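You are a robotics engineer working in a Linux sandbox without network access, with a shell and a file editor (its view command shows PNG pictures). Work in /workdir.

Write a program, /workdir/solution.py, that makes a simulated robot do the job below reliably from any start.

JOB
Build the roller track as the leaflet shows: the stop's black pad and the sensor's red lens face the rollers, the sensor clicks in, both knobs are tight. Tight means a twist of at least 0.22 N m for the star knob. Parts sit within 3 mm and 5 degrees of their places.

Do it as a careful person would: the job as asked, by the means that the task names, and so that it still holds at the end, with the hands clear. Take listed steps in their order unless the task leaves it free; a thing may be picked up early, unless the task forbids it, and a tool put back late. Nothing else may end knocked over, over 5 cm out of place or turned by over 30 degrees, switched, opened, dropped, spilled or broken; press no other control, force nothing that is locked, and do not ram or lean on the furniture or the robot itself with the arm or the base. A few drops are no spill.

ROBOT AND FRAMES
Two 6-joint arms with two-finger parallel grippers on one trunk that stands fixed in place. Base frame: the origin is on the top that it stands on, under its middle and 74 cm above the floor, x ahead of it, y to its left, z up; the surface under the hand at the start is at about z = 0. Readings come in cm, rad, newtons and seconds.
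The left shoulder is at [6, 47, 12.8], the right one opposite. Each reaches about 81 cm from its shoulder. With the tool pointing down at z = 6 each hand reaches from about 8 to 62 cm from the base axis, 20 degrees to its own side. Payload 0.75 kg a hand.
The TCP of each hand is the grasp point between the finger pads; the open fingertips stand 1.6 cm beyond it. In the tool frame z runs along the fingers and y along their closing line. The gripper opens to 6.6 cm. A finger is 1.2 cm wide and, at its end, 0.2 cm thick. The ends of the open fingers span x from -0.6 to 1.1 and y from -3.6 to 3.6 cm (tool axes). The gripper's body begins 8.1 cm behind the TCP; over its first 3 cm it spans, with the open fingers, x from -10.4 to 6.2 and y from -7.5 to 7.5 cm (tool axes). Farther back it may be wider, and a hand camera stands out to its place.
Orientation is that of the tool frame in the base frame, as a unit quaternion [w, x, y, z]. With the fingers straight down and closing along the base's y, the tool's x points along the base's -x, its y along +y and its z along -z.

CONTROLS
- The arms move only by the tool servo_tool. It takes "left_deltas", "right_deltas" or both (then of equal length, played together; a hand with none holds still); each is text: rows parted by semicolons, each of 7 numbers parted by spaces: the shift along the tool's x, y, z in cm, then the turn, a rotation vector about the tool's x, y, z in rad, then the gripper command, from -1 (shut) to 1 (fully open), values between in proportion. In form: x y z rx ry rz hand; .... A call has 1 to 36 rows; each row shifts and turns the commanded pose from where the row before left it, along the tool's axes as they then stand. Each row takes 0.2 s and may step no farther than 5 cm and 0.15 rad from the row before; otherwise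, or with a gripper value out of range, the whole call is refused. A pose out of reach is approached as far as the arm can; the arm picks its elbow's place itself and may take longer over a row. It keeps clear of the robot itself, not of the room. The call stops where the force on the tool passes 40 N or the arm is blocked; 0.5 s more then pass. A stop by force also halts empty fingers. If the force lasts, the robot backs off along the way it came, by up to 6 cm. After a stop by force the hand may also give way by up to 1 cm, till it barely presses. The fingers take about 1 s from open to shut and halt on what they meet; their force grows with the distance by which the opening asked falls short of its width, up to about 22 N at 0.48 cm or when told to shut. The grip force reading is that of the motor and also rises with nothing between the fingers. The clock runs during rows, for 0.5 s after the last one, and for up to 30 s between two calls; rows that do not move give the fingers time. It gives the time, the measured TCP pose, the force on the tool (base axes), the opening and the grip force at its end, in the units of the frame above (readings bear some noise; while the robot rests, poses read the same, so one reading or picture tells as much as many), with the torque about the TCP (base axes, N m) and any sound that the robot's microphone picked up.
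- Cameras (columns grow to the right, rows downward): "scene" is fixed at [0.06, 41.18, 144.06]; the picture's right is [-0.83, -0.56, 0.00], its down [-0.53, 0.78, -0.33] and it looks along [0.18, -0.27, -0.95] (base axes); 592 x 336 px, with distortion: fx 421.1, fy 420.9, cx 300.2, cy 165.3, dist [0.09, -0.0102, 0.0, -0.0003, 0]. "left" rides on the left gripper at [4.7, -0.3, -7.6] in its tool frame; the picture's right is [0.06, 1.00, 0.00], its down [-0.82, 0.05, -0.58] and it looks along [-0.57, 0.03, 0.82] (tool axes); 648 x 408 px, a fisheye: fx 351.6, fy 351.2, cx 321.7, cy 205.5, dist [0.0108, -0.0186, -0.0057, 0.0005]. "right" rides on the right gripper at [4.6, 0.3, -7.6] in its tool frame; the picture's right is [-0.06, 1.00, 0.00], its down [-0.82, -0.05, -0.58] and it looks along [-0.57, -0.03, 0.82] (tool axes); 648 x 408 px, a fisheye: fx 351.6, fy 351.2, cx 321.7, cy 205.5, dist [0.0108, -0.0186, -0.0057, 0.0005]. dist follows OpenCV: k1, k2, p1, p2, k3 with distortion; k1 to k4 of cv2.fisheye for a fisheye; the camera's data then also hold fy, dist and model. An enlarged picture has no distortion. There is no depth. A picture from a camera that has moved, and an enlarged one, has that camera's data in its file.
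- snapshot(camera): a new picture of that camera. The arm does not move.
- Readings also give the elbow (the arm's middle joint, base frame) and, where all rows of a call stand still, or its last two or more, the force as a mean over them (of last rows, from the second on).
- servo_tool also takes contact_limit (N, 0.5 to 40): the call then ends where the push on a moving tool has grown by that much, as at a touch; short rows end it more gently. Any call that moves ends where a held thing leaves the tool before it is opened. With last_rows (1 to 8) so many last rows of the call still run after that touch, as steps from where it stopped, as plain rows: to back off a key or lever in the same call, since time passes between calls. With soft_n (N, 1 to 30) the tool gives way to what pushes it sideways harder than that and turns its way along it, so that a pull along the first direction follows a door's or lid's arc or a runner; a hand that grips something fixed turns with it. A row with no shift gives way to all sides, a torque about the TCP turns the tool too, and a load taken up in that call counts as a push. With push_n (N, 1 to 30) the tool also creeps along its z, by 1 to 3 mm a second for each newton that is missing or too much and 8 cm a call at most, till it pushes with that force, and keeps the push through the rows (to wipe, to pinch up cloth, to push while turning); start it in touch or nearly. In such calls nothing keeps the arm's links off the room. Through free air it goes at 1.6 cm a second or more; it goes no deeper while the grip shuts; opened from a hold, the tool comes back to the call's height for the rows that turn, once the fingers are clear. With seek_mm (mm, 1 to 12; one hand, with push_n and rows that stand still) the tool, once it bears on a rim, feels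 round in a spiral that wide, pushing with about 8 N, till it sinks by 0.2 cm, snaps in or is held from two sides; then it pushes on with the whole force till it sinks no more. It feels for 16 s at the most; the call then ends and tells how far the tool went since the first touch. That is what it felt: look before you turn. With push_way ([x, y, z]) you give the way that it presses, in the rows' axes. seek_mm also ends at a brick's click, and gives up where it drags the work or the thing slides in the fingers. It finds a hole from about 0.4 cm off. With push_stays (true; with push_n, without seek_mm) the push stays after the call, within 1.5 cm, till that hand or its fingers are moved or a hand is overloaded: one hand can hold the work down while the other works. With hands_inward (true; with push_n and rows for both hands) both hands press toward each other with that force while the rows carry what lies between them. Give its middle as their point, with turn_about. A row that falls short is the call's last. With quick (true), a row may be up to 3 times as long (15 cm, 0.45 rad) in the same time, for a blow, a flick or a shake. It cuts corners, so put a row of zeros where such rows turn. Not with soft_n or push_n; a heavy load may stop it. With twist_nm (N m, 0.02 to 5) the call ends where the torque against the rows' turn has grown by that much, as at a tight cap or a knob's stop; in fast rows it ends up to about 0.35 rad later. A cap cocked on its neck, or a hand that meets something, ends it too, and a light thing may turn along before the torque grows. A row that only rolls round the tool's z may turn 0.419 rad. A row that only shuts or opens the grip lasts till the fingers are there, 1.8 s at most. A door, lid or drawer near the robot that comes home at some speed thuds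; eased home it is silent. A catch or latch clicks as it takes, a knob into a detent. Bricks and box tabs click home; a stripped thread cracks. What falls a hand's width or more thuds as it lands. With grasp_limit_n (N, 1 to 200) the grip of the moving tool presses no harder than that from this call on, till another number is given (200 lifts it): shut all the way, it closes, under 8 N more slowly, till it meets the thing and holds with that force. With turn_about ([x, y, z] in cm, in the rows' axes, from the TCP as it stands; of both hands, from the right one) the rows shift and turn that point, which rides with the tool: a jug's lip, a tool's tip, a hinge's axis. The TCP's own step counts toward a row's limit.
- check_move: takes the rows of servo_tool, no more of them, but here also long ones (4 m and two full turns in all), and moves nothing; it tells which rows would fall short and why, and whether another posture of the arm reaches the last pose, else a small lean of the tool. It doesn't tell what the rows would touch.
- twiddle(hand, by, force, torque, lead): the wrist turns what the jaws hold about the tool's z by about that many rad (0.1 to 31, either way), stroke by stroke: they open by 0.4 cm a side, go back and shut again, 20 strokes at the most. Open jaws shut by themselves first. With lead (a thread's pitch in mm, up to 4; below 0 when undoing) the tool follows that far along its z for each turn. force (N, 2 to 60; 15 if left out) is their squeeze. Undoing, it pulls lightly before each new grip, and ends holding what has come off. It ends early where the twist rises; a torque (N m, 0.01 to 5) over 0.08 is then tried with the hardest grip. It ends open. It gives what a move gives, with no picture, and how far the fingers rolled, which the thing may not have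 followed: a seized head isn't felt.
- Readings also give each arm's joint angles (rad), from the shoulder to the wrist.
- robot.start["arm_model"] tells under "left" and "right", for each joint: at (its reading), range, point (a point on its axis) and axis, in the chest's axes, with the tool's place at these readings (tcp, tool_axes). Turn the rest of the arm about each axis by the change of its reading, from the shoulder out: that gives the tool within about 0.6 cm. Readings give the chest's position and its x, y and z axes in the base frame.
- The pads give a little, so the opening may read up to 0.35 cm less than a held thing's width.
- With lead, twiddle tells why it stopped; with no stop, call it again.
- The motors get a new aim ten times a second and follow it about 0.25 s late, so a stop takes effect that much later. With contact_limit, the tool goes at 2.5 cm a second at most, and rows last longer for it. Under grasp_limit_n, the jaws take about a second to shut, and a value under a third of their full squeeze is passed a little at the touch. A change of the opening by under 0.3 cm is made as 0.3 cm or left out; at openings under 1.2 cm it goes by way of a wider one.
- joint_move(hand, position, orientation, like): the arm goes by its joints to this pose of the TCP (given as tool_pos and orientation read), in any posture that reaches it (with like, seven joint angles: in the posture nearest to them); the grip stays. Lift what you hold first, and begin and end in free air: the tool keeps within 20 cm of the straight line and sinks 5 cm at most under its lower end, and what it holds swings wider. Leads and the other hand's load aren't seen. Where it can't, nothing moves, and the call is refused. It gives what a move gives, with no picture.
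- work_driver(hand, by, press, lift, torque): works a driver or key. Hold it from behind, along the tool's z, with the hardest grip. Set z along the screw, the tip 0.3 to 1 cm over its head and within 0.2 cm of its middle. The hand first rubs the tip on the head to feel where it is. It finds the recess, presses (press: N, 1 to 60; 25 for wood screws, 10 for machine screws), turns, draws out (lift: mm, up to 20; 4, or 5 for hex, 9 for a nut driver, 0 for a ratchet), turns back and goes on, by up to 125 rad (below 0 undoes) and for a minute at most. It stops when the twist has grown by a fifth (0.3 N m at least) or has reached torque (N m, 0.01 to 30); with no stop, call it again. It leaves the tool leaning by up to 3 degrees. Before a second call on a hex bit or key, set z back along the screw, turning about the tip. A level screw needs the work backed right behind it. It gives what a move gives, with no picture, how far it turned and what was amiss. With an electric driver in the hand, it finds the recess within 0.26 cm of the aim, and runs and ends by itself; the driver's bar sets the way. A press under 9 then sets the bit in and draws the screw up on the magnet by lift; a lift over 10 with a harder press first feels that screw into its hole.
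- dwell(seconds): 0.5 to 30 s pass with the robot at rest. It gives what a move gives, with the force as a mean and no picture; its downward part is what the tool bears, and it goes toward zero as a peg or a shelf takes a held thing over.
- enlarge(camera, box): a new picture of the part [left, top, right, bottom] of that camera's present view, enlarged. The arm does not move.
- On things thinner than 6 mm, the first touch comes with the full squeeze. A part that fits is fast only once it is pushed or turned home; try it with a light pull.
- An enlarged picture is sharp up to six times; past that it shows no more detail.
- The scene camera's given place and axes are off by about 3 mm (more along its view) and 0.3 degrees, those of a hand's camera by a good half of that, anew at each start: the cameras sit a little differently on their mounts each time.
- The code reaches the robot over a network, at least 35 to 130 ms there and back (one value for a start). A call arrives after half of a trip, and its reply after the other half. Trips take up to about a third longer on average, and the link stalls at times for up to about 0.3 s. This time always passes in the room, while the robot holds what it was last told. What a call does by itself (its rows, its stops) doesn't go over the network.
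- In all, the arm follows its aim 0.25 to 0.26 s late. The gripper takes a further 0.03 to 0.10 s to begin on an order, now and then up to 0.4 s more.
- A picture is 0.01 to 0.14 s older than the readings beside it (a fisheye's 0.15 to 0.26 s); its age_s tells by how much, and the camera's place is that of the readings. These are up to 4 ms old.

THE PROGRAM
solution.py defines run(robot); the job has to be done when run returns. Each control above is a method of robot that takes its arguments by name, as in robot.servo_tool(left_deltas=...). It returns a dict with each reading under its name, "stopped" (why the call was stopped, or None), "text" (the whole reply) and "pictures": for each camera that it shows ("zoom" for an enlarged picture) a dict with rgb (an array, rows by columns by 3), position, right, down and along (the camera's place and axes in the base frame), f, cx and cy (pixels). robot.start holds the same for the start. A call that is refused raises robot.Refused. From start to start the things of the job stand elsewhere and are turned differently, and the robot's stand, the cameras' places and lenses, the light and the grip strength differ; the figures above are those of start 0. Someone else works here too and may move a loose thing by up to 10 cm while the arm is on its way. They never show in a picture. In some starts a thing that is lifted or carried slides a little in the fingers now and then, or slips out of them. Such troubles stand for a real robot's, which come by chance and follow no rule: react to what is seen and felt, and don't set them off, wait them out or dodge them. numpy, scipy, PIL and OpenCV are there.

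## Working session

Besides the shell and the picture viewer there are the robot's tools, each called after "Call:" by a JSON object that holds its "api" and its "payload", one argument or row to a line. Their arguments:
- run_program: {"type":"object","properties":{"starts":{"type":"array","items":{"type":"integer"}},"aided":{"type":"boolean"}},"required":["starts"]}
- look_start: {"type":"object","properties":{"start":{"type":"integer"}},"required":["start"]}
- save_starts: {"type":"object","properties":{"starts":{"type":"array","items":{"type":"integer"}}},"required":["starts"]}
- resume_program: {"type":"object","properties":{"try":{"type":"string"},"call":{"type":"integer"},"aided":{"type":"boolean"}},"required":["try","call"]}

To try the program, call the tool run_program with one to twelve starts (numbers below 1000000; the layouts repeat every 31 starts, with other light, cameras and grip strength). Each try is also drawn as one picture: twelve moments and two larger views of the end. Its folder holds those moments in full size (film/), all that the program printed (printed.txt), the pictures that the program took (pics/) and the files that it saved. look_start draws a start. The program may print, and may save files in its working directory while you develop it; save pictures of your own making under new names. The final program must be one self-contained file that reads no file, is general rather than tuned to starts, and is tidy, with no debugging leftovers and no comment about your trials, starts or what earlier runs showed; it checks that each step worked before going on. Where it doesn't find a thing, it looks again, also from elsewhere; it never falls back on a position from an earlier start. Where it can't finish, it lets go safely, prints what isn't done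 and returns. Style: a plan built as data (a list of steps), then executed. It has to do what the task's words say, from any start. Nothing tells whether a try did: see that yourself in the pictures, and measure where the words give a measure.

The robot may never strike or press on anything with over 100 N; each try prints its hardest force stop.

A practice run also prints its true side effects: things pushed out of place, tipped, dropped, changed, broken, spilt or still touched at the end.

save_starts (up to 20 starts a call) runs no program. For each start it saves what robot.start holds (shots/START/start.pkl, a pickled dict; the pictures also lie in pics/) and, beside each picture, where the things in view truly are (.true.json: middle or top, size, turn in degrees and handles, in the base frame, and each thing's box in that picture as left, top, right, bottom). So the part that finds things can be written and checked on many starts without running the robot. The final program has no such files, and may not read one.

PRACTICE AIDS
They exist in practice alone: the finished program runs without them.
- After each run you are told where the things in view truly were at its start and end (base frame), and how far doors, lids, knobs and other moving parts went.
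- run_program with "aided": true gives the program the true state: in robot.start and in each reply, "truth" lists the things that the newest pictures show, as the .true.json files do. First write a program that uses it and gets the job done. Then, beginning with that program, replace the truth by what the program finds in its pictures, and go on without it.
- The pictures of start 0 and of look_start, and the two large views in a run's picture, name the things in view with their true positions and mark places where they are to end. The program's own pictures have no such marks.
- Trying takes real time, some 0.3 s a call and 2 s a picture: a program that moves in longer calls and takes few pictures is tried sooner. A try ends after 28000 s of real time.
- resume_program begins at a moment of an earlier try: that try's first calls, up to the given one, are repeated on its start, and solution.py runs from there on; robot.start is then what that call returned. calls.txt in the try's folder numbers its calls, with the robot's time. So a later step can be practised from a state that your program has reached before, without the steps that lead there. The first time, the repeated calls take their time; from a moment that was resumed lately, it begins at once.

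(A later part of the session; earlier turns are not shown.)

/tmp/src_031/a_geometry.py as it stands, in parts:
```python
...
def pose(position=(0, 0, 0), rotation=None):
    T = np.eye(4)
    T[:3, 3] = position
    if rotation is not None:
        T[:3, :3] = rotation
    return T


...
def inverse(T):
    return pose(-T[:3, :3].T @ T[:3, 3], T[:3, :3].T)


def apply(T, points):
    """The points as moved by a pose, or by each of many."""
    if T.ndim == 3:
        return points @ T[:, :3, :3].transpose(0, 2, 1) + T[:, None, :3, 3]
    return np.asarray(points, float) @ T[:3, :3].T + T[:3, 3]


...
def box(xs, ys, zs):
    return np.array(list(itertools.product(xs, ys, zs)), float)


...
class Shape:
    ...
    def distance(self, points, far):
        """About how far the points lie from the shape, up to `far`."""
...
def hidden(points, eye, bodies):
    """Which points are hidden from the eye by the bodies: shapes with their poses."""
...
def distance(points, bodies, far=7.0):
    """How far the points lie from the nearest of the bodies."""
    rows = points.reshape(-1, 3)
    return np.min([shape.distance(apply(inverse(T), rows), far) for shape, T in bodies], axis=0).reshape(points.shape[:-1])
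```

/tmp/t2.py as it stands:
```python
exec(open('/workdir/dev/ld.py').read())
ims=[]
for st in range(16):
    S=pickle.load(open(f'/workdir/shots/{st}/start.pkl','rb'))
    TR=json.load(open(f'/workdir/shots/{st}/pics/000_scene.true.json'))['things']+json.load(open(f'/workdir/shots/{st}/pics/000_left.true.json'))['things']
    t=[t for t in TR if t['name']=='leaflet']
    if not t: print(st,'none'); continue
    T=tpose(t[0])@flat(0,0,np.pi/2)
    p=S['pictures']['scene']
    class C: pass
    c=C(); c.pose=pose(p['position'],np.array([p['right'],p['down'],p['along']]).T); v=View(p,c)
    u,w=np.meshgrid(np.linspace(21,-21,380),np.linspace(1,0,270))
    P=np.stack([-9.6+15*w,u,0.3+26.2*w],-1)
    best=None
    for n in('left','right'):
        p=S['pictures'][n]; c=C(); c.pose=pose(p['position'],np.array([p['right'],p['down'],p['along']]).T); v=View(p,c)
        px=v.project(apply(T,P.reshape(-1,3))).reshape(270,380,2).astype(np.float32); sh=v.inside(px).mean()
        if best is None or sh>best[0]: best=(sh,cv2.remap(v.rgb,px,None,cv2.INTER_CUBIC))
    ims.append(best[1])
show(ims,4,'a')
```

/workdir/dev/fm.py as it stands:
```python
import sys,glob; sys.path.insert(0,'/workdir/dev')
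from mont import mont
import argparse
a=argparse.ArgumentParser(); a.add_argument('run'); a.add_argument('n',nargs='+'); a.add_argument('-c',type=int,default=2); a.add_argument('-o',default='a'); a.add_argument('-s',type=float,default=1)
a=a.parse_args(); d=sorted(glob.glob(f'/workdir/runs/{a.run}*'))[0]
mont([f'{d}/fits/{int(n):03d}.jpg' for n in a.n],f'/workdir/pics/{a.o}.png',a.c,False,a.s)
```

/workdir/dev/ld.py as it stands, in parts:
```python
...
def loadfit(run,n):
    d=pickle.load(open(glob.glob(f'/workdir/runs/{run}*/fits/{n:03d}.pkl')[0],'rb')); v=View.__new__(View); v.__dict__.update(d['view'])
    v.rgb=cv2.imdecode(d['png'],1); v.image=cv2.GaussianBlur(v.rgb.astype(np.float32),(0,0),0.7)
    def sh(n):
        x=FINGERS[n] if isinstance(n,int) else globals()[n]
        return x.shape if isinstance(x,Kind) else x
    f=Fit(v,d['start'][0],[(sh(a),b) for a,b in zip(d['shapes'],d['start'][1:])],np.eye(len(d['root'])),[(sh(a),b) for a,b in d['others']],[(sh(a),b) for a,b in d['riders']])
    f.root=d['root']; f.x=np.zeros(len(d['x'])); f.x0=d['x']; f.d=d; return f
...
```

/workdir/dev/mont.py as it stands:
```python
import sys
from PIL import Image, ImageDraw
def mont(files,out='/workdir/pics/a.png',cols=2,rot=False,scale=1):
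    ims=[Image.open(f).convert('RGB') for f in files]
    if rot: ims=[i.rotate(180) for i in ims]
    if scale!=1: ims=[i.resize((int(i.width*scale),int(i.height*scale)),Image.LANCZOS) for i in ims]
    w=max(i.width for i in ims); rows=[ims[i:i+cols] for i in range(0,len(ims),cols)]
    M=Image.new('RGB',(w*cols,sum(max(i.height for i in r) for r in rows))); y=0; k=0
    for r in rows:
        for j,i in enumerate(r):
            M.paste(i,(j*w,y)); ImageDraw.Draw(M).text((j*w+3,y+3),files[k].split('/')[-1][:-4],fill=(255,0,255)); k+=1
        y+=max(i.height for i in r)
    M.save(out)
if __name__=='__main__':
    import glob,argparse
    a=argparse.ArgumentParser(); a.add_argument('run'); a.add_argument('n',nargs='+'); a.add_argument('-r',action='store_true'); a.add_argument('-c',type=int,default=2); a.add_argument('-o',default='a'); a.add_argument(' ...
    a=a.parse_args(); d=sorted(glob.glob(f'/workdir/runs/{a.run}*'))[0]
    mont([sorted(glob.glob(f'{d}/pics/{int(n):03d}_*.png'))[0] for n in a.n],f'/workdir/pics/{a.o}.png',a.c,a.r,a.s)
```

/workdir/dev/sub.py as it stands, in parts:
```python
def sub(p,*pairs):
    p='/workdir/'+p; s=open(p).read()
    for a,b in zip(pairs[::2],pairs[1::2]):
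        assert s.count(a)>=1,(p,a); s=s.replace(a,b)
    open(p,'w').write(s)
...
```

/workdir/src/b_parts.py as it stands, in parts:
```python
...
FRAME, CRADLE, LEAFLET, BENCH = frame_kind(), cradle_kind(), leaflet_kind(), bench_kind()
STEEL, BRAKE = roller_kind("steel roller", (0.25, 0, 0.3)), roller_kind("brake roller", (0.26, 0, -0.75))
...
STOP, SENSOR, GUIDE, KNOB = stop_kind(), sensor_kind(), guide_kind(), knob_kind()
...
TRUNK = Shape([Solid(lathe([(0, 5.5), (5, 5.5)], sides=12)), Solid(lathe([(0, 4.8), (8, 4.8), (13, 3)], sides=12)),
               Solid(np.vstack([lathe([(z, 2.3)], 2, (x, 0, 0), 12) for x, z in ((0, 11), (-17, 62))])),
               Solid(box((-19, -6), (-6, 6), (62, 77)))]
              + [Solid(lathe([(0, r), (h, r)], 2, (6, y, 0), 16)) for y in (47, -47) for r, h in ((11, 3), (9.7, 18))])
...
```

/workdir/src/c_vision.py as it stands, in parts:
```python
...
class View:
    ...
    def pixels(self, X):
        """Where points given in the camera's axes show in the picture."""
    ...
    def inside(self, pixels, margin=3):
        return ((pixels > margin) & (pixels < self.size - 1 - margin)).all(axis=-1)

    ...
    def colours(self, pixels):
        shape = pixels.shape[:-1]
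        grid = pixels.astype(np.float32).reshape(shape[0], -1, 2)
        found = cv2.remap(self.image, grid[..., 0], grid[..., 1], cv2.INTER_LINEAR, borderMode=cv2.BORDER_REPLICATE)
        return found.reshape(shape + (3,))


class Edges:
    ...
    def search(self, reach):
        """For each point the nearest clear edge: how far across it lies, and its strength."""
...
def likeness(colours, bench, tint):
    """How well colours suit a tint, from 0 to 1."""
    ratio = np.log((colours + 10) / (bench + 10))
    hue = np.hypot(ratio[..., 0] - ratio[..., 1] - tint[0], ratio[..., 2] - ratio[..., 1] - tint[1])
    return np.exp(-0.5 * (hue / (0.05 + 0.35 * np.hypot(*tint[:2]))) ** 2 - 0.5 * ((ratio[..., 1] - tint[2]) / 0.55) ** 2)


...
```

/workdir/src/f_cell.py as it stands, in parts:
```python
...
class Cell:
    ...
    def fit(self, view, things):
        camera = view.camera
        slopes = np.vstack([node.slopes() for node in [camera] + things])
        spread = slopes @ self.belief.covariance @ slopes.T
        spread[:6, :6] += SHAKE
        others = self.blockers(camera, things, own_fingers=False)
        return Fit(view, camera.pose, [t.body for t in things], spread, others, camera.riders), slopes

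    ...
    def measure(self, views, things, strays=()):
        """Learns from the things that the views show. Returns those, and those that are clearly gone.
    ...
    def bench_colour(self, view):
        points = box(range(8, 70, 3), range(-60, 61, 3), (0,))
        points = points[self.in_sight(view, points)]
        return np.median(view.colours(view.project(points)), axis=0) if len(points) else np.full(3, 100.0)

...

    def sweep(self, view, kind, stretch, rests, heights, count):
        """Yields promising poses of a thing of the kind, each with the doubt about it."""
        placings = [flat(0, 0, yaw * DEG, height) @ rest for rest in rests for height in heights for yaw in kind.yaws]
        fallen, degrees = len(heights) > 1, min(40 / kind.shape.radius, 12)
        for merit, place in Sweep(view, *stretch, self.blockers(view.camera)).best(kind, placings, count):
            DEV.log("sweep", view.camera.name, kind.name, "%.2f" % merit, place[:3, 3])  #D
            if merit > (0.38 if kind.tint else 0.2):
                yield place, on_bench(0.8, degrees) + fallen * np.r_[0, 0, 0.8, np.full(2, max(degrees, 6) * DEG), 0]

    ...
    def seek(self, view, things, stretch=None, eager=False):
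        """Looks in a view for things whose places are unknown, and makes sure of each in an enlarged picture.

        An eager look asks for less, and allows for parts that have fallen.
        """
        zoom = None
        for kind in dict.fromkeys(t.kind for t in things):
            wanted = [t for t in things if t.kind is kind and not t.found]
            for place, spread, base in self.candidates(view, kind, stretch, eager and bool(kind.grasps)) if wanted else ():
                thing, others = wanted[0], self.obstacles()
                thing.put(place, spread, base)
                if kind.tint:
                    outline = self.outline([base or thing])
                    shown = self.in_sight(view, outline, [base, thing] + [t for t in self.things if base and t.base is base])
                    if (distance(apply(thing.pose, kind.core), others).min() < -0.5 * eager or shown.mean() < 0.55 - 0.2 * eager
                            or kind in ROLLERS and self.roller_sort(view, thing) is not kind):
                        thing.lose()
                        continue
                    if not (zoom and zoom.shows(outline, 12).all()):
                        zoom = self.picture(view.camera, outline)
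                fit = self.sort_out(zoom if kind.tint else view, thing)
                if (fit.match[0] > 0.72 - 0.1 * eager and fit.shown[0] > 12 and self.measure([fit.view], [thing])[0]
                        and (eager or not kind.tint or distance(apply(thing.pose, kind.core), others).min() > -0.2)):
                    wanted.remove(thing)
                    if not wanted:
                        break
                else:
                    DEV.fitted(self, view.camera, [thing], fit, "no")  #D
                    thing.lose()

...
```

View /workdir/pics/a.png

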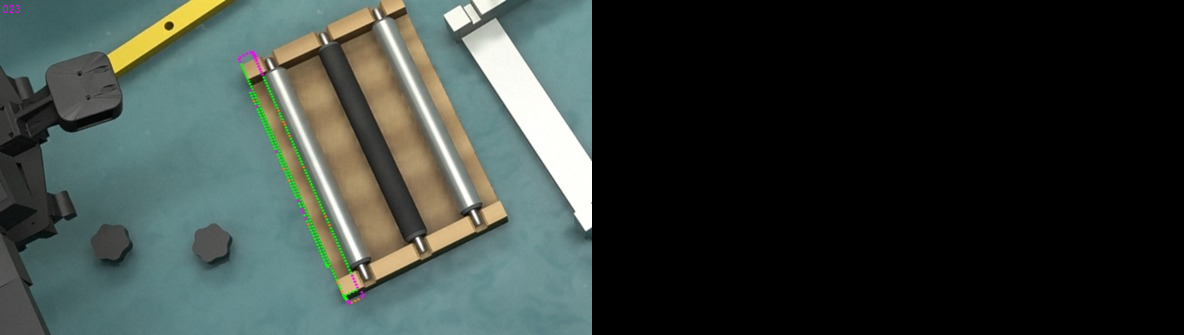

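```bash
cd /workdir && cat > dev/t_tint.py <<'E'
exec(open('/workdir/dev/ld.py').read())
import re
rows=collections.defaultdict(list)
for d in sorted(glob.glob('/workdir/runs/032_*')+glob.glob('/workdir/runs/029_*')):
    L=open(d+'/dev.log').read().split('\n'); end=[i for i,l in enumerate(L) if ' real ' in l][0]
    for l in L[:end]:
        m=re.search(r'fit#(\d+) (no|) (\w+) z x\S+ ([a-z ]+) m(\S+) n(\d+) \S+ (e\[.*\])?$',l)
        if not m or ';' in l: continue
        f=loadfit(os.path.basename(d),int(m[1])); f.x=f.x0
        kind=[k for k in (FRAME,CRADLE,STEEL,BRAKE,STOP,SENSOR,GUIDE,KNOB) if k.name==m[4]][0]
        cam,T=f.poses; v=f.view
        others=f.others+[(s,cam@R) for s,R in f.riders]
        def px(P): return v.pixels(apply(inverse(cam),P))
        def ok(P,o): return v.inside(px(P))&~hidden(P,cam[:3,3],o)
        B=box(range(8,70,3),range(-60,61,3),(0,)); B=B[ok(B,others+[(kind.shape,T)])]
        C=apply(T,kind.core); C=C[ok(C,others)]
        if len(B)<1 or len(C)<1: lk=-1
        else: lk=np.median(likeness(v.colours(px(C)),np.median(v.colours(px(B)),axis=0),kind.tint))
        e=np.linalg.norm([float(x) for x in m[7][2:-1].split()]) if m[7] else -1
        pen=distance(apply(T,kind.skin),[o for o in f.others if o[0] in [k.shape for k in (FRAME,CRADLE,STEEL,BRAKE,STOP,SENSOR,GUIDE,KNOB)]]+[(TRUNK,pose())]).min()
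        rows[kind.name].append((round(float(lk),2),m[2],m[3],float(m[5]),round(e,1),len(B),round(pen,2),os.path.basename(d),m[1]))
for k,r in rows.items():
    print(k,len(r))
    t=sorted(x for x in r if 0<=x[4]<4); fl=sorted((x for x in r if not 0<=x[4]<4),reverse=True)
    print('  true lowest',[x[:7] for x in t[:6]],'pen',sorted(x[6] for x in t)[:4]); print('  false highest',[x[:7] for x in fl[:6]])
E
python3 dev/t_tint.py
```

```text
frame 41
  true lowest [(-1.0, '', 'scene', 0.91, np.float64(0.4), 133, np.float64(7.0)), (0.57, '', 'scene', 0.94, np.float64(1.1), 416, np.float64(2.57)), (0.57, '', 'scene', 0.95, np.float64(0.1), 379, np.float64(2.29)), (0.66, '', 'scene', 0.87, np.float64(0.3), 235, np.float64(4.98)), (0.7, '', 'scene', 0.89, np.float64(0.9), 289, np.float64(7.0)), (0.72, '', 'scene', 0.9, np.float64(0.6), 276, np.float64(7.0))] pen [np.float64(1.62), np.float64(2.29), np.float64(2.57), np.float64(4.33)]
  false highest [(0.93, 'no', 'left', 0.5, np.float64(20.4), 200, np.float64(7.0)), (0.81, 'no', 'scene', 0.24, np.float64(18.5), 230, np.float64(7.0)), (0.72, 'no', 'scene', 0.3, np.float64(5.2), 246, np.float64(7.0)), (0.71, 'no', 'scene', 0.51, np.float64(19.2), 337, np.float64(7.0)), (0.68, 'no', 'scene', 0.23, np.float64(7.8), 287, np.float64(7.0))]
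cradle 67
  true lowest [(0.27, '', 'scene', 0.76, np.float64(0.2), 136, np.float64(3.68)), (0.36, '', 'scene', 0.88, np.float64(0.4), 56, np.float64(2.49)), (0.47, 'no', 'scene', 0.68, np.float64(0.4), 163, np.float64(3.23)), (0.5, '', 'scene', 0.78, np.float64(0.2), 167, np.float64(3.45)), (0.52, 'no', 'scene', 0.67, np.float64(0.6), 170, np.float64(4.26)), (0.52, 'no', 'scene', 0.67, np.float64(0.6), 190, np.float64(5.61))] pen [np.float64(1.34), np.float64(1.39), np.float64(1.44), np.float64(1.48)]
  false highest [(0.62, 'no', 'scene', 0.41, np.float64(5.9), 192, np.float64(5.64)), (0.61, 'no', 'scene', 0.42, np.float64(5.9), 171, np.float64(0.2)), (0.6, 'no', 'scene', 0.38, np.float64(6.5), 150, np.float64(1.16)), (0.55, 'no', 'scene', 0.43, np.float64(5.8), 166, np.float64(7.0)), (0.54, 'no', 'scene', 0.43, np.float64(5.8), 156, np.float64(0.0)), (0.49, 'no', 'scene', 0.43, np.float64(5.3), 156, np.float64(-1.99))]
brake roller 51
  true lowest [(0.68, '', 'scene', 0.92, np.float64(0.6), 169, np.float64(0.12)), (0.75, '', 'scene', 0.91, np.float64(0.5), 155, np.float64(0.12)), (0.81, '', 'scene', 0.91, np.float64(0.2), 152, np.float64(0.12)), (0.84, '', 'scene', 0.94, np.float64(0.1), 56, np.float64(0.12)), (0.86, '', 'scene', 0.91, np.float64(0.6), 172, np.float64(0.12)), (0.87, 'no', 'right', 0.66, np.float64(0.5), 89, np.float64(0.12))] pen [np.float64(0.11), np.float64(0.11), np.float64(0.11), np.float64(0.11)]
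  false highest []
steel roller 110
  true lowest [(0.64, '', 'right', 0.92, np.float64(0.8), 83, np.float64(0.12)), (0.71, '', 'right', 0.9, np.float64(0.4), 90, np.float64(0.12)), (0.71, '', 'scene', 0.81, np.float64(0.5), 160, np.float64(0.12)), (0.71, '', 'scene', 0.88, np.float64(0.3), 140, np.float64(0.12)), (0.72, '', 'right', 0.9, np.float64(0.5), 90, np.float64(0.11)), (0.72, '', 'scene', 0.75, np.float64(0.4), 189, np.float64(0.08))] pen [np.float64(-0.03), np.float64(0.04), np.float64(0.08), np.float64(0.09)]
  false highest []
guide rail 48
  true lowest [(0.65, '', 'scene', 1.0, np.float64(0.8), 107, np.float64(5.12)), (0.68, '', 'scene', 0.99, np.float64(0.3), 100, np.float64(5.22)), (0.69, '', 'scene', 0.98, np.float64(1.0), 98, np.float64(2.99)), (0.72, '', 'scene', 0.98, np.float64(0.1), 119, np.float64(7.0)), (0.72, '', 'scene', 0.98, np.float64(0.5), 142, np.float64(7.0)), (0.72, '', 'scene', 0.98, np.float64(1.1), 76, np.float64(4.73))] pen [np.float64(1.84), np.float64(1.85), np.float64(1.86), np.float64(2.22)]
  false highest []
end stop 49
  true lowest [(0.13, '', 'scene', 0.81, np.float64(0.7), 130, np.float64(7.0)), (0.14, '', 'scene', 0.79, np.float64(2.2), 26, np.float64(7.0)), (0.15, 'no', 'scene', 0.65, np.float64(3.4), 27, np.float64(7.0)), (0.17, '', 'scene', 0.79, np.float64(0.8), 88, np.float64(3.58)), (0.22, 'no', 'right', 0.65, np.float64(2.8), 49, np.float64(7.0)), (0.24, '', 'scene', 0.85, np.float64(1.0), 49, np.float64(3.38))] pen [np.float64(2.1), np.float64(2.13), np.float64(2.53), np.float64(2.57)]
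  false highest [(0.82, 'no', 'right', 0.49, np.float64(9.9), 33, np.float64(7.0)), (0.26, 'no', 'left', 0.39, np.float64(89.0), 32, np.float64(-0.43)), (0.25, 'no', 'left', 0.4, np.float64(88.9), 38, np.float64(-0.59)), (0.25, 'no', 'left', 0.35, np.float64(88.5), 39, np.float64(-0.01)), (0.24, 'no', 'left', 0.37, np.float64(88.7), 34, np.float64(-0.54)), (0.18, 'no', 'right', 0.41, np.float64(10.5), 50, np.float64(7.0))]
sensor 24
  true lowest [(0.58, '', 'scene', 0.93, np.float64(0.2), 54, np.float64(4.74)), (0.6, '', 'scene', 0.79, np.float64(0.4), 64, np.float64(4.74)), (0.6, '', 'scene', 0.93, np.float64(0.2), 54, np.float64(4.75)), (0.64, '', 'scene', 0.77, np.float64(0.2), 45, np.float64(3.21)), (0.74, '', 'scene', 0.87, np.float64(0.5), 138, np.float64(3.5)), (0.87, '', 'scene', 0.86, np.float64(0.6), 108, np.float64(3.53))] pen [np.float64(3.21), np.float64(3.4), np.float64(3.42), np.float64(3.47)]
  false highest []
star knob 59
  true lowest [(0.72, '', 'scene', 0.98, np.float64(0.6), 38, np.float64(7.0)), (0.74, '', 'scene', 0.97, np.float64(0.2), 69, np.float64(7.0)), (0.75, '', 'left', 0.89, np.float64(0.8), 62, np.float64(7.0)), (0.83, '', 'scene', 0.74, np.float64(0.3), 27, np.float64(4.93)), (0.83, '', 'scene', 0.9, np.float64(0.5), 43, np.float64(7.0)), (0.87, '', 'scene', 0.81, np.float64(0.2), 37, np.float64(4.31))] pen [np.float64(1.79), np.float64(1.88), np.float64(2.1), np.float64(3.4)]
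  false highest [(0.77, 'no', 'scene', 0.26, np.float64(73.7), 124, np.float64(7.0)), (0.76, 'no', 'scene', 0.37, np.float64(73.6), 109, np.float64(7.0)), (0.69, 'no', 'scene', 0.1, np.float64(108.3), 57, np.float64(7.0)), (0.67, 'no', 'scene', 0.38, np.float64(73.9), 202, np.float64(7.0)), (0.67, 'no', 'left', 0.08, np.float64(18.5), 5, np.float64(7.0)), (0.65, 'no', 'scene', 0.11, np.float64(108.2), 61, np.float64(7.0))]
```

```bash
cd /workdir && sed -e 's/^        e=np.linalg.norm/        rt=np.median(np.log((v.colours(px(C))+10)\/(np.median(v.colours(px(B)),axis=0)+10)),axis=0) if lk>=0 else np.zeros(3); e=np.linalg.norm/' -e 's/^        rows\[kind.name\].append.*/        if kind is STOP: print(os.path.basename(d),m[1],m[2],m[3],m[5],"e%.1f pen%.2f lk%.2f"%(e,pen,lk),np.array([rt[0]-rt[1],rt[2]-rt[1],rt[1]]),len(B))/' dev/t_tint.py > /tmp/t2.py && python3 /tmp/t2.py
```

```text
029_start32 22  scene 0.96 e1.9 pen2.85 lk0.66 [ 1.3  -0.13 -0.52] 41
029_start34 22  scene 0.83 e1.5 pen6.18 lk0.32 [ 0.46 -0.06 -1.22] 93
029_start36 27  right 0.98 e0.5 pen2.10 lk0.75 [ 1.2  -0.11 -0.57] 56
029_start38 25  right 0.97 e0.6 pen7.00 lk0.69 [ 1.12 -0.1  -0.51] 50
029_start39 26  right 0.97 e0.2 pen7.00 lk0.64 [ 1.21 -0.11 -0.45] 82
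029_start41 22  scene 0.95 e0.4 pen7.00 lk0.71 [ 1.18 -0.11 -0.51] 47
029_start42 25 no left 0.40 e88.9 pen-0.59 lk0.25 [ 0.44 -0.33 -0.63] 38
029_start42 28  left 0.77 e1.2 pen7.00 lk0.83 [ 1.34 -0.16 -1.09] 31
029_start43 21  scene 0.85 e1.0 pen3.38 lk0.24 [ 0.42 -0.09 -1.14] 49
029_start45 14  scene 0.90 e0.6 pen4.43 lk0.88 [ 1.3  -0.11 -0.89] 162
029_start62 26  right 0.96 e2.0 pen6.36 lk0.62 [ 1.18 -0.11 -0.44] 75
029_start64 17  scene 0.78 e2.4 pen2.87 lk0.73 [ 1.43 -0.16 -1.01] 135
029_start66 25  right 0.90 e0.6 pen2.90 lk0.49 [ 0.98 -0.08 -0.31] 37
032_start125 20  scene 0.95 e0.1 pen7.00 lk0.60 [ 1.44 -0.17 -0.62] 167
032_start126 23  scene 0.93 e0.7 pen2.53 lk0.79 [ 1.32 -0.12 -0.7 ] 109
032_start128 23  scene 0.89 e1.1 pen2.74 lk0.90 [ 1.25 -0.14 -0.96] 63
032_start129 23  scene 0.91 e1.4 pen2.13 lk0.87 [ 1.29 -0.12 -0.98] 51
032_start130 18  scene 0.79 e0.8 pen3.58 lk0.17 [ 0.33 -0.04 -1.29] 88
032_start131 22 no scene 0.42 e28.8 pen-0.51 lk0.15 [ 0.49 -0.32 -0.23] 98
032_start131 26 no left 0.42 e70.5 pen-0.04 lk0.00 [ 0.4  -1.11 -0.27] 45
032_start131 27 no left 0.50 e89.0 pen-0.43 lk0.09 [ 0.49 -0.33 -0.06] 49
032_start131 28 no scene 0.43 e28.8 pen-0.50 lk0.13 [ 0.47 -0.31 -0.24] 98
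032_start131 30 no scene 0.40 e28.8 pen-0.38 lk0.15 [ 0.5  -0.32 -0.24] 94
032_start131 31 no scene 0.42 e28.8 pen-0.50 lk0.14 [ 0.47 -0.32 -0.23] 98
032_start131 33 no right 0.65 e2.8 pen7.00 lk0.22 [ 0.46 -0.04 -0.99] 49
032_start131 34 no right 0.41 e10.5 pen7.00 lk0.18 [ 0.92 -0.05 -0.92] 50
032_start131 35 no scene 0.65 e3.4 pen7.00 lk0.15 [ 0.45 -0.04 -1.36] 27
032_start131 36  scene 0.79 e2.2 pen7.00 lk0.14 [ 0.31 -0.07 -1.39] 26
032_start132 21 no scene 0.59 e84.3 pen5.30 lk0.12 [ 0.39 -0.17 -0.25] 125
032_start132 29  right 0.90 e0.7 pen7.00 lk0.72 [ 0.83 -0.05 -1.12] 69
032_start133 21  scene 0.87 e0.8 pen2.79 lk0.33 [ 0.5  -0.05 -1.06] 149
032_start135 23 no scene 0.67 e88.6 pen-0.40 lk0.11 [ 0.48 -0.32 -0.14] 114
032_start135 27 no left 0.37 e88.7 pen-0.54 lk0.24 [ 0.44 -0.31 -0.9 ] 34
032_start135 28 no scene 0.67 e88.3 pen-0.41 lk0.15 [ 0.48 -0.3  -0.26] 83
032_start135 29 no scene 0.66 e88.3 pen-0.42 lk0.11 [ 0.48 -0.32 -0.15] 114
032_start135 30 no left 0.32 e95.4 pen-0.42 lk0.00 [ 0.48 -0.9   0.56] 93
032_start135 31 no scene 0.67 e88.3 pen-0.42 lk0.10 [ 0.47 -0.3  -0.14] 97
032_start135 32 no right 0.60 e3.3 pen7.00 lk0.87 [ 1.27 -0.11 -1.13] 34
032_start135 33 no right 0.49 e9.9 pen7.00 lk0.82 [ 1.25 -0.11 -1.13] 33
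032_start135 34 no scene 0.66 e88.3 pen-0.41 lk0.11 [ 0.48 -0.31 -0.15] 115
032_start135 35 no scene 0.67 e88.6 pen-0.40 lk0.11 [ 0.48 -0.31 -0.15] 115
032_start135 36 no left 0.32 e95.3 pen-0.42 lk0.00 [ 0.47 -0.93  0.61] 70
032_start135 37 no scene 0.67 e88.3 pen-0.41 lk0.11 [ 0.47 -0.32 -0.15] 132
032_start135 38  right 0.92 e0.5 pen7.00 lk0.77 [ 1.11 -0.1  -0.55] 36
032_start42 26 no left 0.39 e89.0 pen-0.43 lk0.26 [ 0.45 -0.33 -0.67] 32
032_start42 27 no left 0.35 e88.5 pen-0.01 lk0.25 [ 0.45 -0.31 -0.69] 39
032_start42 32  right 0.73 e2.7 pen7.00 lk0.83 [ 1.33 -0.13 -1.03] 55
032_start70 16  scene 0.81 e0.7 pen7.00 lk0.13 [ 0.33 -0.06 -1.46] 130
032_start95 23  scene 0.82 e0.4 pen2.57 lk0.70 [ 1.46 -0.14 -1.06] 141
```

```bash
cd /workdir && sed -i -e 's/else: lk=np.median(likeness(v.colours(px(C)),np.median(v.colours(px(B)),axis=0),kind.tint))/else: lk=np.percentile(likeness(v.colours(px(C)),np.median(v.colours(px(B)),axis=0),kind.tint),85)/' /tmp/t2.py && python3 /tmp/t2.py | awk '{print $1,$2,$3,$4,$5,$6,$7,$8}' | sort -t k -k2 | column -t | head -60
```

```text
bash: column: command not found
```

```bash
cd /workdir && python3 /tmp/t2.py | sed 's/\[.*//' | sort -t k -k2; python3 dev/fm.py 032_start132 21
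```

```text
032_start135 30 no left 0.32 e95.4 pen-0.42 lk0.00 
032_start135 36 no left 0.32 e95.3 pen-0.42 lk0.01 
032_start131 26 no left 0.42 e70.5 pen-0.04 lk0.02 
032_start131 27 no left 0.50 e89.0 pen-0.43 lk0.14 
032_start135 31 no scene 0.67 e88.3 pen-0.42 lk0.15 
032_start135 37 no scene 0.67 e88.3 pen-0.41 lk0.15 
032_start135 23 no scene 0.67 e88.6 pen-0.40 lk0.16 
032_start135 29 no scene 0.66 e88.3 pen-0.42 lk0.16 
032_start135 34 no scene 0.66 e88.3 pen-0.41 lk0.16 
032_start135 35 no scene 0.67 e88.6 pen-0.40 lk0.16 
032_start132 21 no scene 0.59 e84.3 pen5.30 lk0.17 
032_start131 28 no scene 0.43 e28.8 pen-0.50 lk0.18 
032_start131 31 no scene 0.42 e28.8 pen-0.50 lk0.18 
032_start131 22 no scene 0.42 e28.8 pen-0.51 lk0.19 
032_start131 30 no scene 0.40 e28.8 pen-0.38 lk0.22 
032_start135 28 no scene 0.67 e88.3 pen-0.41 lk0.22 
032_start42 26 no left 0.39 e89.0 pen-0.43 lk0.27 
032_start42 27 no left 0.35 e88.5 pen-0.01 lk0.27 
029_start42 25 no left 0.40 e88.9 pen-0.59 lk0.28 
032_start135 27 no left 0.37 e88.7 pen-0.54 lk0.28 
032_start131 36  scene 0.79 e2.2 pen7.00 lk0.33 
029_start43 21  scene 0.85 e1.0 pen3.38 lk0.54 
032_start70 16  scene 0.81 e0.7 pen7.00 lk0.54 
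032_start131 33 no right 0.65 e2.8 pen7.00 lk0.56 
029_start66 25  right 0.90 e0.6 pen2.90 lk0.57 
029_start34 22  scene 0.83 e1.5 pen6.18 lk0.63 
029_start39 26  right 0.97 e0.2 pen7.00 lk0.66 
032_start125 20  scene 0.95 e0.1 pen7.00 lk0.66 
032_start131 35 no scene 0.65 e3.4 pen7.00 lk0.68 
029_start32 22  scene 0.96 e1.9 pen2.85 lk0.71 
029_start62 26  right 0.96 e2.0 pen6.36 lk0.71 
032_start130 18  scene 0.79 e0.8 pen3.58 lk0.71 
032_start95 23  scene 0.82 e0.4 pen2.57 lk0.73 
029_start38 25  right 0.97 e0.6 pen7.00 lk0.77 
029_start64 17  scene 0.78 e2.4 pen2.87 lk0.77 
032_start135 38  right 0.92 e0.5 pen7.00 lk0.78 
032_start131 34 no right 0.41 e10.5 pen7.00 lk0.80 
032_start132 29  right 0.90 e0.7 pen7.00 lk0.84 
029_start36 27  right 0.98 e0.5 pen2.10 lk0.86 
029_start42 28  left 0.77 e1.2 pen7.00 lk0.86 
032_start135 33 no right 0.49 e9.9 pen7.00 lk0.86 
032_start42 32  right 0.73 e2.7 pen7.00 lk0.86 
032_start126 23  scene 0.93 e0.7 pen2.53 lk0.87 
032_start133 21  scene 0.87 e0.8 pen2.79 lk0.87 
029_start41 22  scene 0.95 e0.4 pen7.00 lk0.88 
032_start135 32 no right 0.60 e3.3 pen7.00 lk0.89 
029_start45 14  scene 0.90 e0.6 pen4.43 lk0.93 
032_start128 23  scene 0.89 e1.1 pen2.74 lk0.93 
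032_start129 23  scene 0.91 e1.4 pen2.13 lk0.93 
```

View /workdir/pics/a.png

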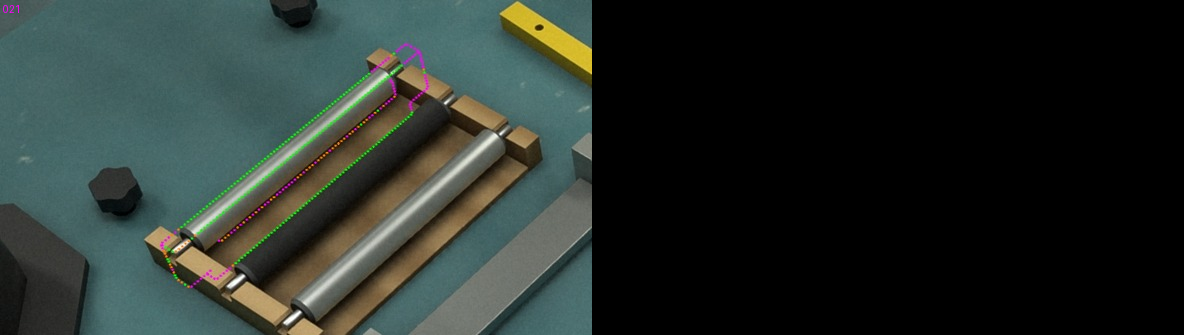

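```bash
cd /workdir && cp -r src /tmp/src_032 && python3 - <<'E'
import sys; sys.path.insert(0,'dev')
from sub import sub
sub('src/f_cell.py',
'''    def sweep(self, view, kind, stretch, rests, heights, count):''',
'''    def tinted(self, fit, kind, bench):
        """Whether a fair part of a thing has its kind's colour, there where a fit has it."""
        camera, place = fit.poses
        colours = fit.view.colours(fit.view.pixels(apply(inverse(camera) @ place, kind.core)))
        DEV.log("tinted %.2f" % np.percentile(likeness(colours, bench, kind.tint), 85), kind.name)  #D
        return np.percentile(likeness(colours, bench, kind.tint), 85) > 0.3

    def sweep(self, view, kind, stretch, rests, heights, count):''',
'''                if (fit.match[0] > 0.72 - 0.1 * eager and fit.shown[0] > 12 and self.measure([fit.view], [thing])[0]
                        and (eager or not kind.tint or distance(apply(thing.pose, kind.core), others).min() > -0.2)):
''',
'''                if (fit.match[0] > 0.72 - 0.1 * eager and fit.shown[0] > 12
                        and (not kind.tint or self.tinted(fit, kind, bench)) and self.measure([fit.view], [thing])[0]
                        and (eager or not kind.tint or distance(apply(thing.pose, kind.core), others).min() > -0.2)):
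''',
'''        zoom = None
        for kind in dict''','''        zoom, bench = None, self.bench_colour(view)
        for kind in dict''')
E
cat dev/mockall.sh; time bash dev/mockall.sh 2>&1 | tail -20
```

```text
cd /workdir; export OMP_NUM_THREADS=1 OPENBLAS_NUM_THREADS=1
timeout 500 python3 dev/mock.py 0 1 2 3 4 5 6 7 > /tmp/m1 2>&1 & timeout 500 python3 dev/mock.py 8 9 10 11 12 13 14 15 > /tmp/m2 2>&1; wait; cat /tmp/m1 /tmp/m2 | cut -c1-330 | head -${1:-24}
0 623s 302 calls cpu 18  L0+0 L0+0 R0+0 R0+0 R0+0 L0+0 R0+0 R6+6/R0+0 L0+0 R5+6 L0+0 L1+0  set()
1 724s 336 calls cpu 21  L0+0 R0+0 L0+0 R0+0 R0+0 L0+0 R1+1 R1+0/L7+8 R3+3/L2+1 L0+3 L0+0 L1+1/R0+0  set()
2 630s 313 calls cpu 12  L0+0 L0+0 R0+0 R0+0 R0+0 L0+0 R0+0 R0+0/R5+6/R0+0 R1+2 L0+0 L1+0 L0+0  set()
3 621s 312 calls cpu 14  L0+0 L0+0 R0+1 R0+0 R0+0 L0+1 R0+0 R2+0/R5+6/R0+0 R3+3 L0+0 L1+2 L0+0  set()
4 664s 319 calls cpu 12  L0+0 R0+0 L1+0 R0+0 L0+1 R0+0 R0+0 R1+1/R5+9 R0+0 L0+0 L0+0/R0+0 L0+0  set()
5 740s 362 calls cpu 52  L0+0 L0+0 R0+0 R0+0 R0+0 L0+0/R0+0 R0+0 R1+1/R5+6/R0+0 L1+4 R0+0 L0+0/R0+0 L2+1/L0+0  set()
6 658s 315 calls cpu 19  R0+0 L0+0 R0+0 L0+0 R0+1 L0+0 R1+0/R1+3 R0+0/L5+8 L0+0 R4+3 L0+0 L0+0  set()
7 648s 328 calls cpu 41  L0+0 L0+0 R0+0 R0+0 R0+0 L0+0/R0+0 R0+0 R6+6/R0+0 R0+0 L2+0 L0+0/R0+0 L0+0  set()
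8 644s 325 calls cpu 19  L0+0 L0+0 R0+1 R1+1 R0+0 L0+1 R0+0 R3+0/R5+6/R0+1 R3+5 L0+0 L0+2 L3+3/L0+0  set()
9 609s 298 calls cpu 8  L0+0 L0+0 R0+1 R0+0 R0+0 L0+0 R1+0 R5+6/R0+0 L3+3 L0+0 L0+0 L0+0  set()
10 626s 316 calls cpu 16  L0+0 L0+0 R0+1 R0+0 R0+0 L0+0 R0+0 R0+0/R5+6/R0+0 R3+3 L0+0 L0+2 L2+0  set()
11 649s 328 calls cpu 30  L0+0 L0+0 R0+0 R0+0 R0+0 L0+0/R0+0 R0+0 R7+4/R0+0 R0+0 L0+0 L1+1/R0+0 L1+0  set()
12 681s 317 calls cpu 10  R0+0 L0+0 R0+0 L0+1 R0+0 L1+2 R1+0 R7+5/L0+0 L0+0 R1+0 L0+0 L1+1/R0+0  set()
13 634s 304 calls cpu 9  L0+1 R0+0 L0+0 R1+0 R0+0 L0+0 R2+0 R8+11 R3+1 L0+0 L1+2/R0+0 L0+0  set()
14 692s 321 calls cpu 13  L0+0 R0+0 L1+0 R0+0 R0+0 L0+0 R2+0 R4+3/L5+8 L0+0 R1+1 L0+0 L2+1/R0+0  set()
15 667s 384 calls cpu 11  L0+0 L0+0 R0+0 R0+0 R0+0 L1+4 R1+0 R0+0/R7+5 L0+0 R0+0 L0+2 L2+3/L0+0  set()
real	3m9.808s
user	4m55.634s
sys	0m6.706s
```

```bash
cd /workdir && cat dev/build.py && python3 dev/build.py --final && wc solution.py && awk 'length>120' solution.py | wc -l && awk 'length>128 {print FILENAME": "FNR": "length}' solution.py | wc -l && awk 'length>120 {print length}' solution.py | sort -n | uniq -c
```

```text
import glob,sys,re
final='--final' in sys.argv
src=''.join(open(f).read().rstrip('\n')+'\n\n\n' for f in sorted(glob.glob('/workdir/src/*.py'))).rstrip('\n')+'\n'
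if final:
    src=''.join(l for l in src.splitlines(True) if not l.rstrip().endswith('#D')).replace('  #F\n','\n'); assert 'DEV' not in src
else:
    src=''.join(l for l in src.splitlines(True) if not l.rstrip().endswith('#F'))
    opts=[a for a in sys.argv[1:] if '=' in a]
    src=src.replace('DEG = np.pi / 180\n','import sys; sys.path.insert(0,"/workdir/dev"); import hooks; DEV=hooks.Dev(globals()); DEV.opt=dict(%s)\nDEG = np.pi / 180\n'%','.join(opts),1)
open('/workdir/solution.py','w').write(src); compile(src,'solution.py','exec'); print(len(src.splitlines()),'lines')
2181 lines
  2181  13707 110215 solution.py
40
5
      7 121
      8 122
      3 123
      4 124
      6 125
      3 126
      3 127
      1 128
      3 129
      2 131
```

```bash
cd /workdir && for f in src/*.py; do awk -v f=$(basename $f) 'length>120 && !/#D$/ {print f":"FNR": "$0}' $f; done
```

```text
a_geometry.py:236:     return np.min([shape.distance(apply(inverse(T), rows), far) for shape, T in bodies], axis=0).reshape(points.shape[:-1])
b_parts.py:30:         self.axis = self.shape.centre + np.outer((-1, 1), self.shape.half * ((0, 0, 1) if name == "star knob" else (0, 1, 0)))
b_parts.py:108:     holds = [g for a in spins[3:-3] for g in grasps((0, 0, 0), rot_y(a)[:, 0], -rot_y(a)[:, 2], range(-30, 31, 10), 2.3, 0.8)]
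b_parts.py:148:     holds = [g for x in (0, -4.6, 4.6) for g in grasps((x, 0, 0.9), (0, 1, 0), -UP, range(-40, 41, 10), 2.0, 0.55, abs(x) / 2)]
b_parts.py:181:     return Kind("bench", solids, yaws=range(-8, 9), spacing=1.5, real=lambda points: np.abs(points[:, :2]).min(axis=1) < 0.01)
b_parts.py:194:     root = np.vstack([lathe([(0.35, 1.15), (5.5, 1.15)], 1, (1.6, 0, -5.1), 12), box((-2.5, 2.5), (0.55, 5.5), (-6, -8))])
b_parts.py:220:     finger = np.vstack([tips + share * (roots - tips) for share in (0, 0.05, 0.1, 0.16, 0.23, 0.3, 0.4, 0.5, 0.65, 0.8)])
b_parts.py:221:     finger = np.vstack([finger, (finger[1::4] + finger[3::4]) / 2, box((0.5, 2.7), (1, 3, 5), (-4.2,))]) + (0, gap / 2, 0)
b_parts.py:222:     body = np.vstack([box(np.linspace(-3, 5.2, 5), np.linspace(-6.5, 6.5, 7), (-9,)), box((-5, -7, -9.4), (-2.2, 0, 2.2), (-9,)),
b_parts.py:223:                       box((-9.4,), (-2.2, 2.2), (-13,)), box((-3, 5.2), (-6.5, 6.5), (-12,)), box((5, 7.5), (-1.5, 1.5), (-8,))])
c_vision.py:237:     return np.exp(-0.5 * (hue / (0.05 + 0.35 * np.hypot(*tint[:2]))) ** 2 - 0.5 * ((ratio[..., 1] - tint[2]) / 0.55) ** 2)
c_vision.py:244:         self.view, self.in_room, self.eye, self.blockers = view, inverse(view.camera.pose), view.camera.pose[:3, 3], blockers
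c_vision.py:262:         edges = Edges(self.view, kind.shape, self.in_room @ shifted(placing, self.middle), [], placing[2, :3], cropped=False)
c_vision.py:263:         pick = np.searchsorted(np.cumsum(edges.share), (np.arange(80) + 0.5) / 80 * edges.share.sum()) if len(edges) else []
e_arm.py:22:     return upper, fore, fore @ pose((0, 0, 30), rot_z(-side * q[3]) @ rot_y(q[4]) @ rot_z(-side * q[5])) @ pose((0, 0, 20))
e_arm.py:47:     M = np.stack([c * cp, s * cp, -sp, -s, c, 0 * c, c * sp, s * sp, cp], -1).reshape(T.shape[:-2] + (3, 3)) @ T[..., :3, :3]
e_arm.py:121:                 + (np.maximum(np.abs(read[..., 5]) - 2.2, 0) / 0.4) ** 2 + (np.maximum(read[..., 4] - 1.9, 0) / 0.15) ** 2
e_arm.py:176:             self.call("joint_move", hand=self.name, position=tool[:3, 3].tolist(), like=np.insert(self.read, 2, 0).tolist(),
f_cell.py:68:         return [self.picture(arm.camera), self.picture(self.scene, around), self.picture(self.other(arm).camera, around)]
f_cell.py:118:                     if wide.match[k] > max(best.match[k] + 0.08, 0.65) and wide.score > best.score + 10 + 0.06 * best.shown[k]:
f_cell.py:184:             for place, spread in self.sweep(view, kind, stretch or STRETCHES.get(kind, ANYWHERE), *ways, 4 + 2 * fallen):
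f_cell.py:195:             for place, spread, base in self.candidates(view, kind, stretch, eager and bool(kind.grasps)) if wanted else ():
f_cell.py:200:                     shown = self.in_sight(view, outline, [base, thing] + [t for t in self.things if base and t.base is base])
f_cell.py:201:                     if (distance(apply(thing.pose, kind.core), others).min() < -0.5 * eager or shown.mean() < 0.55 - 0.2 * eager
f_cell.py:219:         """Yields the scene camera, then each hand's camera over one target after another, and the scene camera again."""
f_cell.py:261:             vias = [forward(arm.side, np.clip(arm.joints(T), LOWEST + arm.offsets, HIGHEST + arm.offsets)) for T in vias]
f_cell.py:355:         around, stretch = np.vstack([self.outline([thing]), centre + box(*[(-3, 3)] * 3)]), (centre[:2] - 4, centre[:2] + 4)
g_planner.py:16:         self.arm, self.grasp, self.opening, self.spot, self.then = arm, grasp, min(grasp.width + slack, WIDE), spot, then
g_planner.py:53:             costs[fit, k] = np.maximum(*(arm.strain(shifted(places[fit] @ grasp.pose, by)) for by in (0, lifts[fit]))) + grasp.cost
g_planner.py:54:             costs[0, k] += 5 * sum(a is arm and np.abs(g.pose - grasp.pose)[:3, :3].max() < 0.45 for a, g in thing.failed)
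g_planner.py:90:     return transfer or cheapest(*spots, np.inf) or cheapest(*spots, np.inf, 0.6, 0) or cheapest(*spots, np.inf, 0.6, -0.3)
g_planner.py:107:                 transfer = Transfer(arm, grasp, slack, spots[costs.argmin()], Transfer(cell.other(arm), second, SLACK, None))
g_planner.py:117:     tools = np.array([flat(*place[:2], yaw * DEG) @ level for place in free_places(others, 3) for yaw in range(0, 360, 30)])
h_skills.py:11:     """Looks at a thing and its neighbours with the hand's camera, and tells how far it lies from where it was thought."""
h_skills.py:13:     group = [thing] + [t for t in cell.standing([thing]) if t.kind.tint and not t.base and distance(outline, [t.body]).min() < 6]
h_skills.py:115:     """Measures how the thing sits in the fingers and where the frame is beside it. Returns what showed, and what is gone."""
h_skills.py:122:     return cell.measure(cell.all_round(arm, thing), [thing] + cell.track(), [(thing, SLIPPED), (cell.frame, on_bench(1.2, 3))])  #F
h_skills.py:273:     """The handiest pose of the tool that has the lowest point of the shut fingertips on the middle of the thing's top."""
h_skills.py:278:     costs = np.maximum(arm.strain(tools), arm.strain(raised(tools, 1.5))) + 30 * (1 + tools[:, 2, 2]) + 10 * np.abs(tools[:, 2, 0])
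h_skills.py:354:     seen, _ = cell.measure([cell.picture(arm.camera)], [knob] + cell.track(), [(knob, np.r_[0, 0, 0.3, 0, 0, 15 * DEG])])
```

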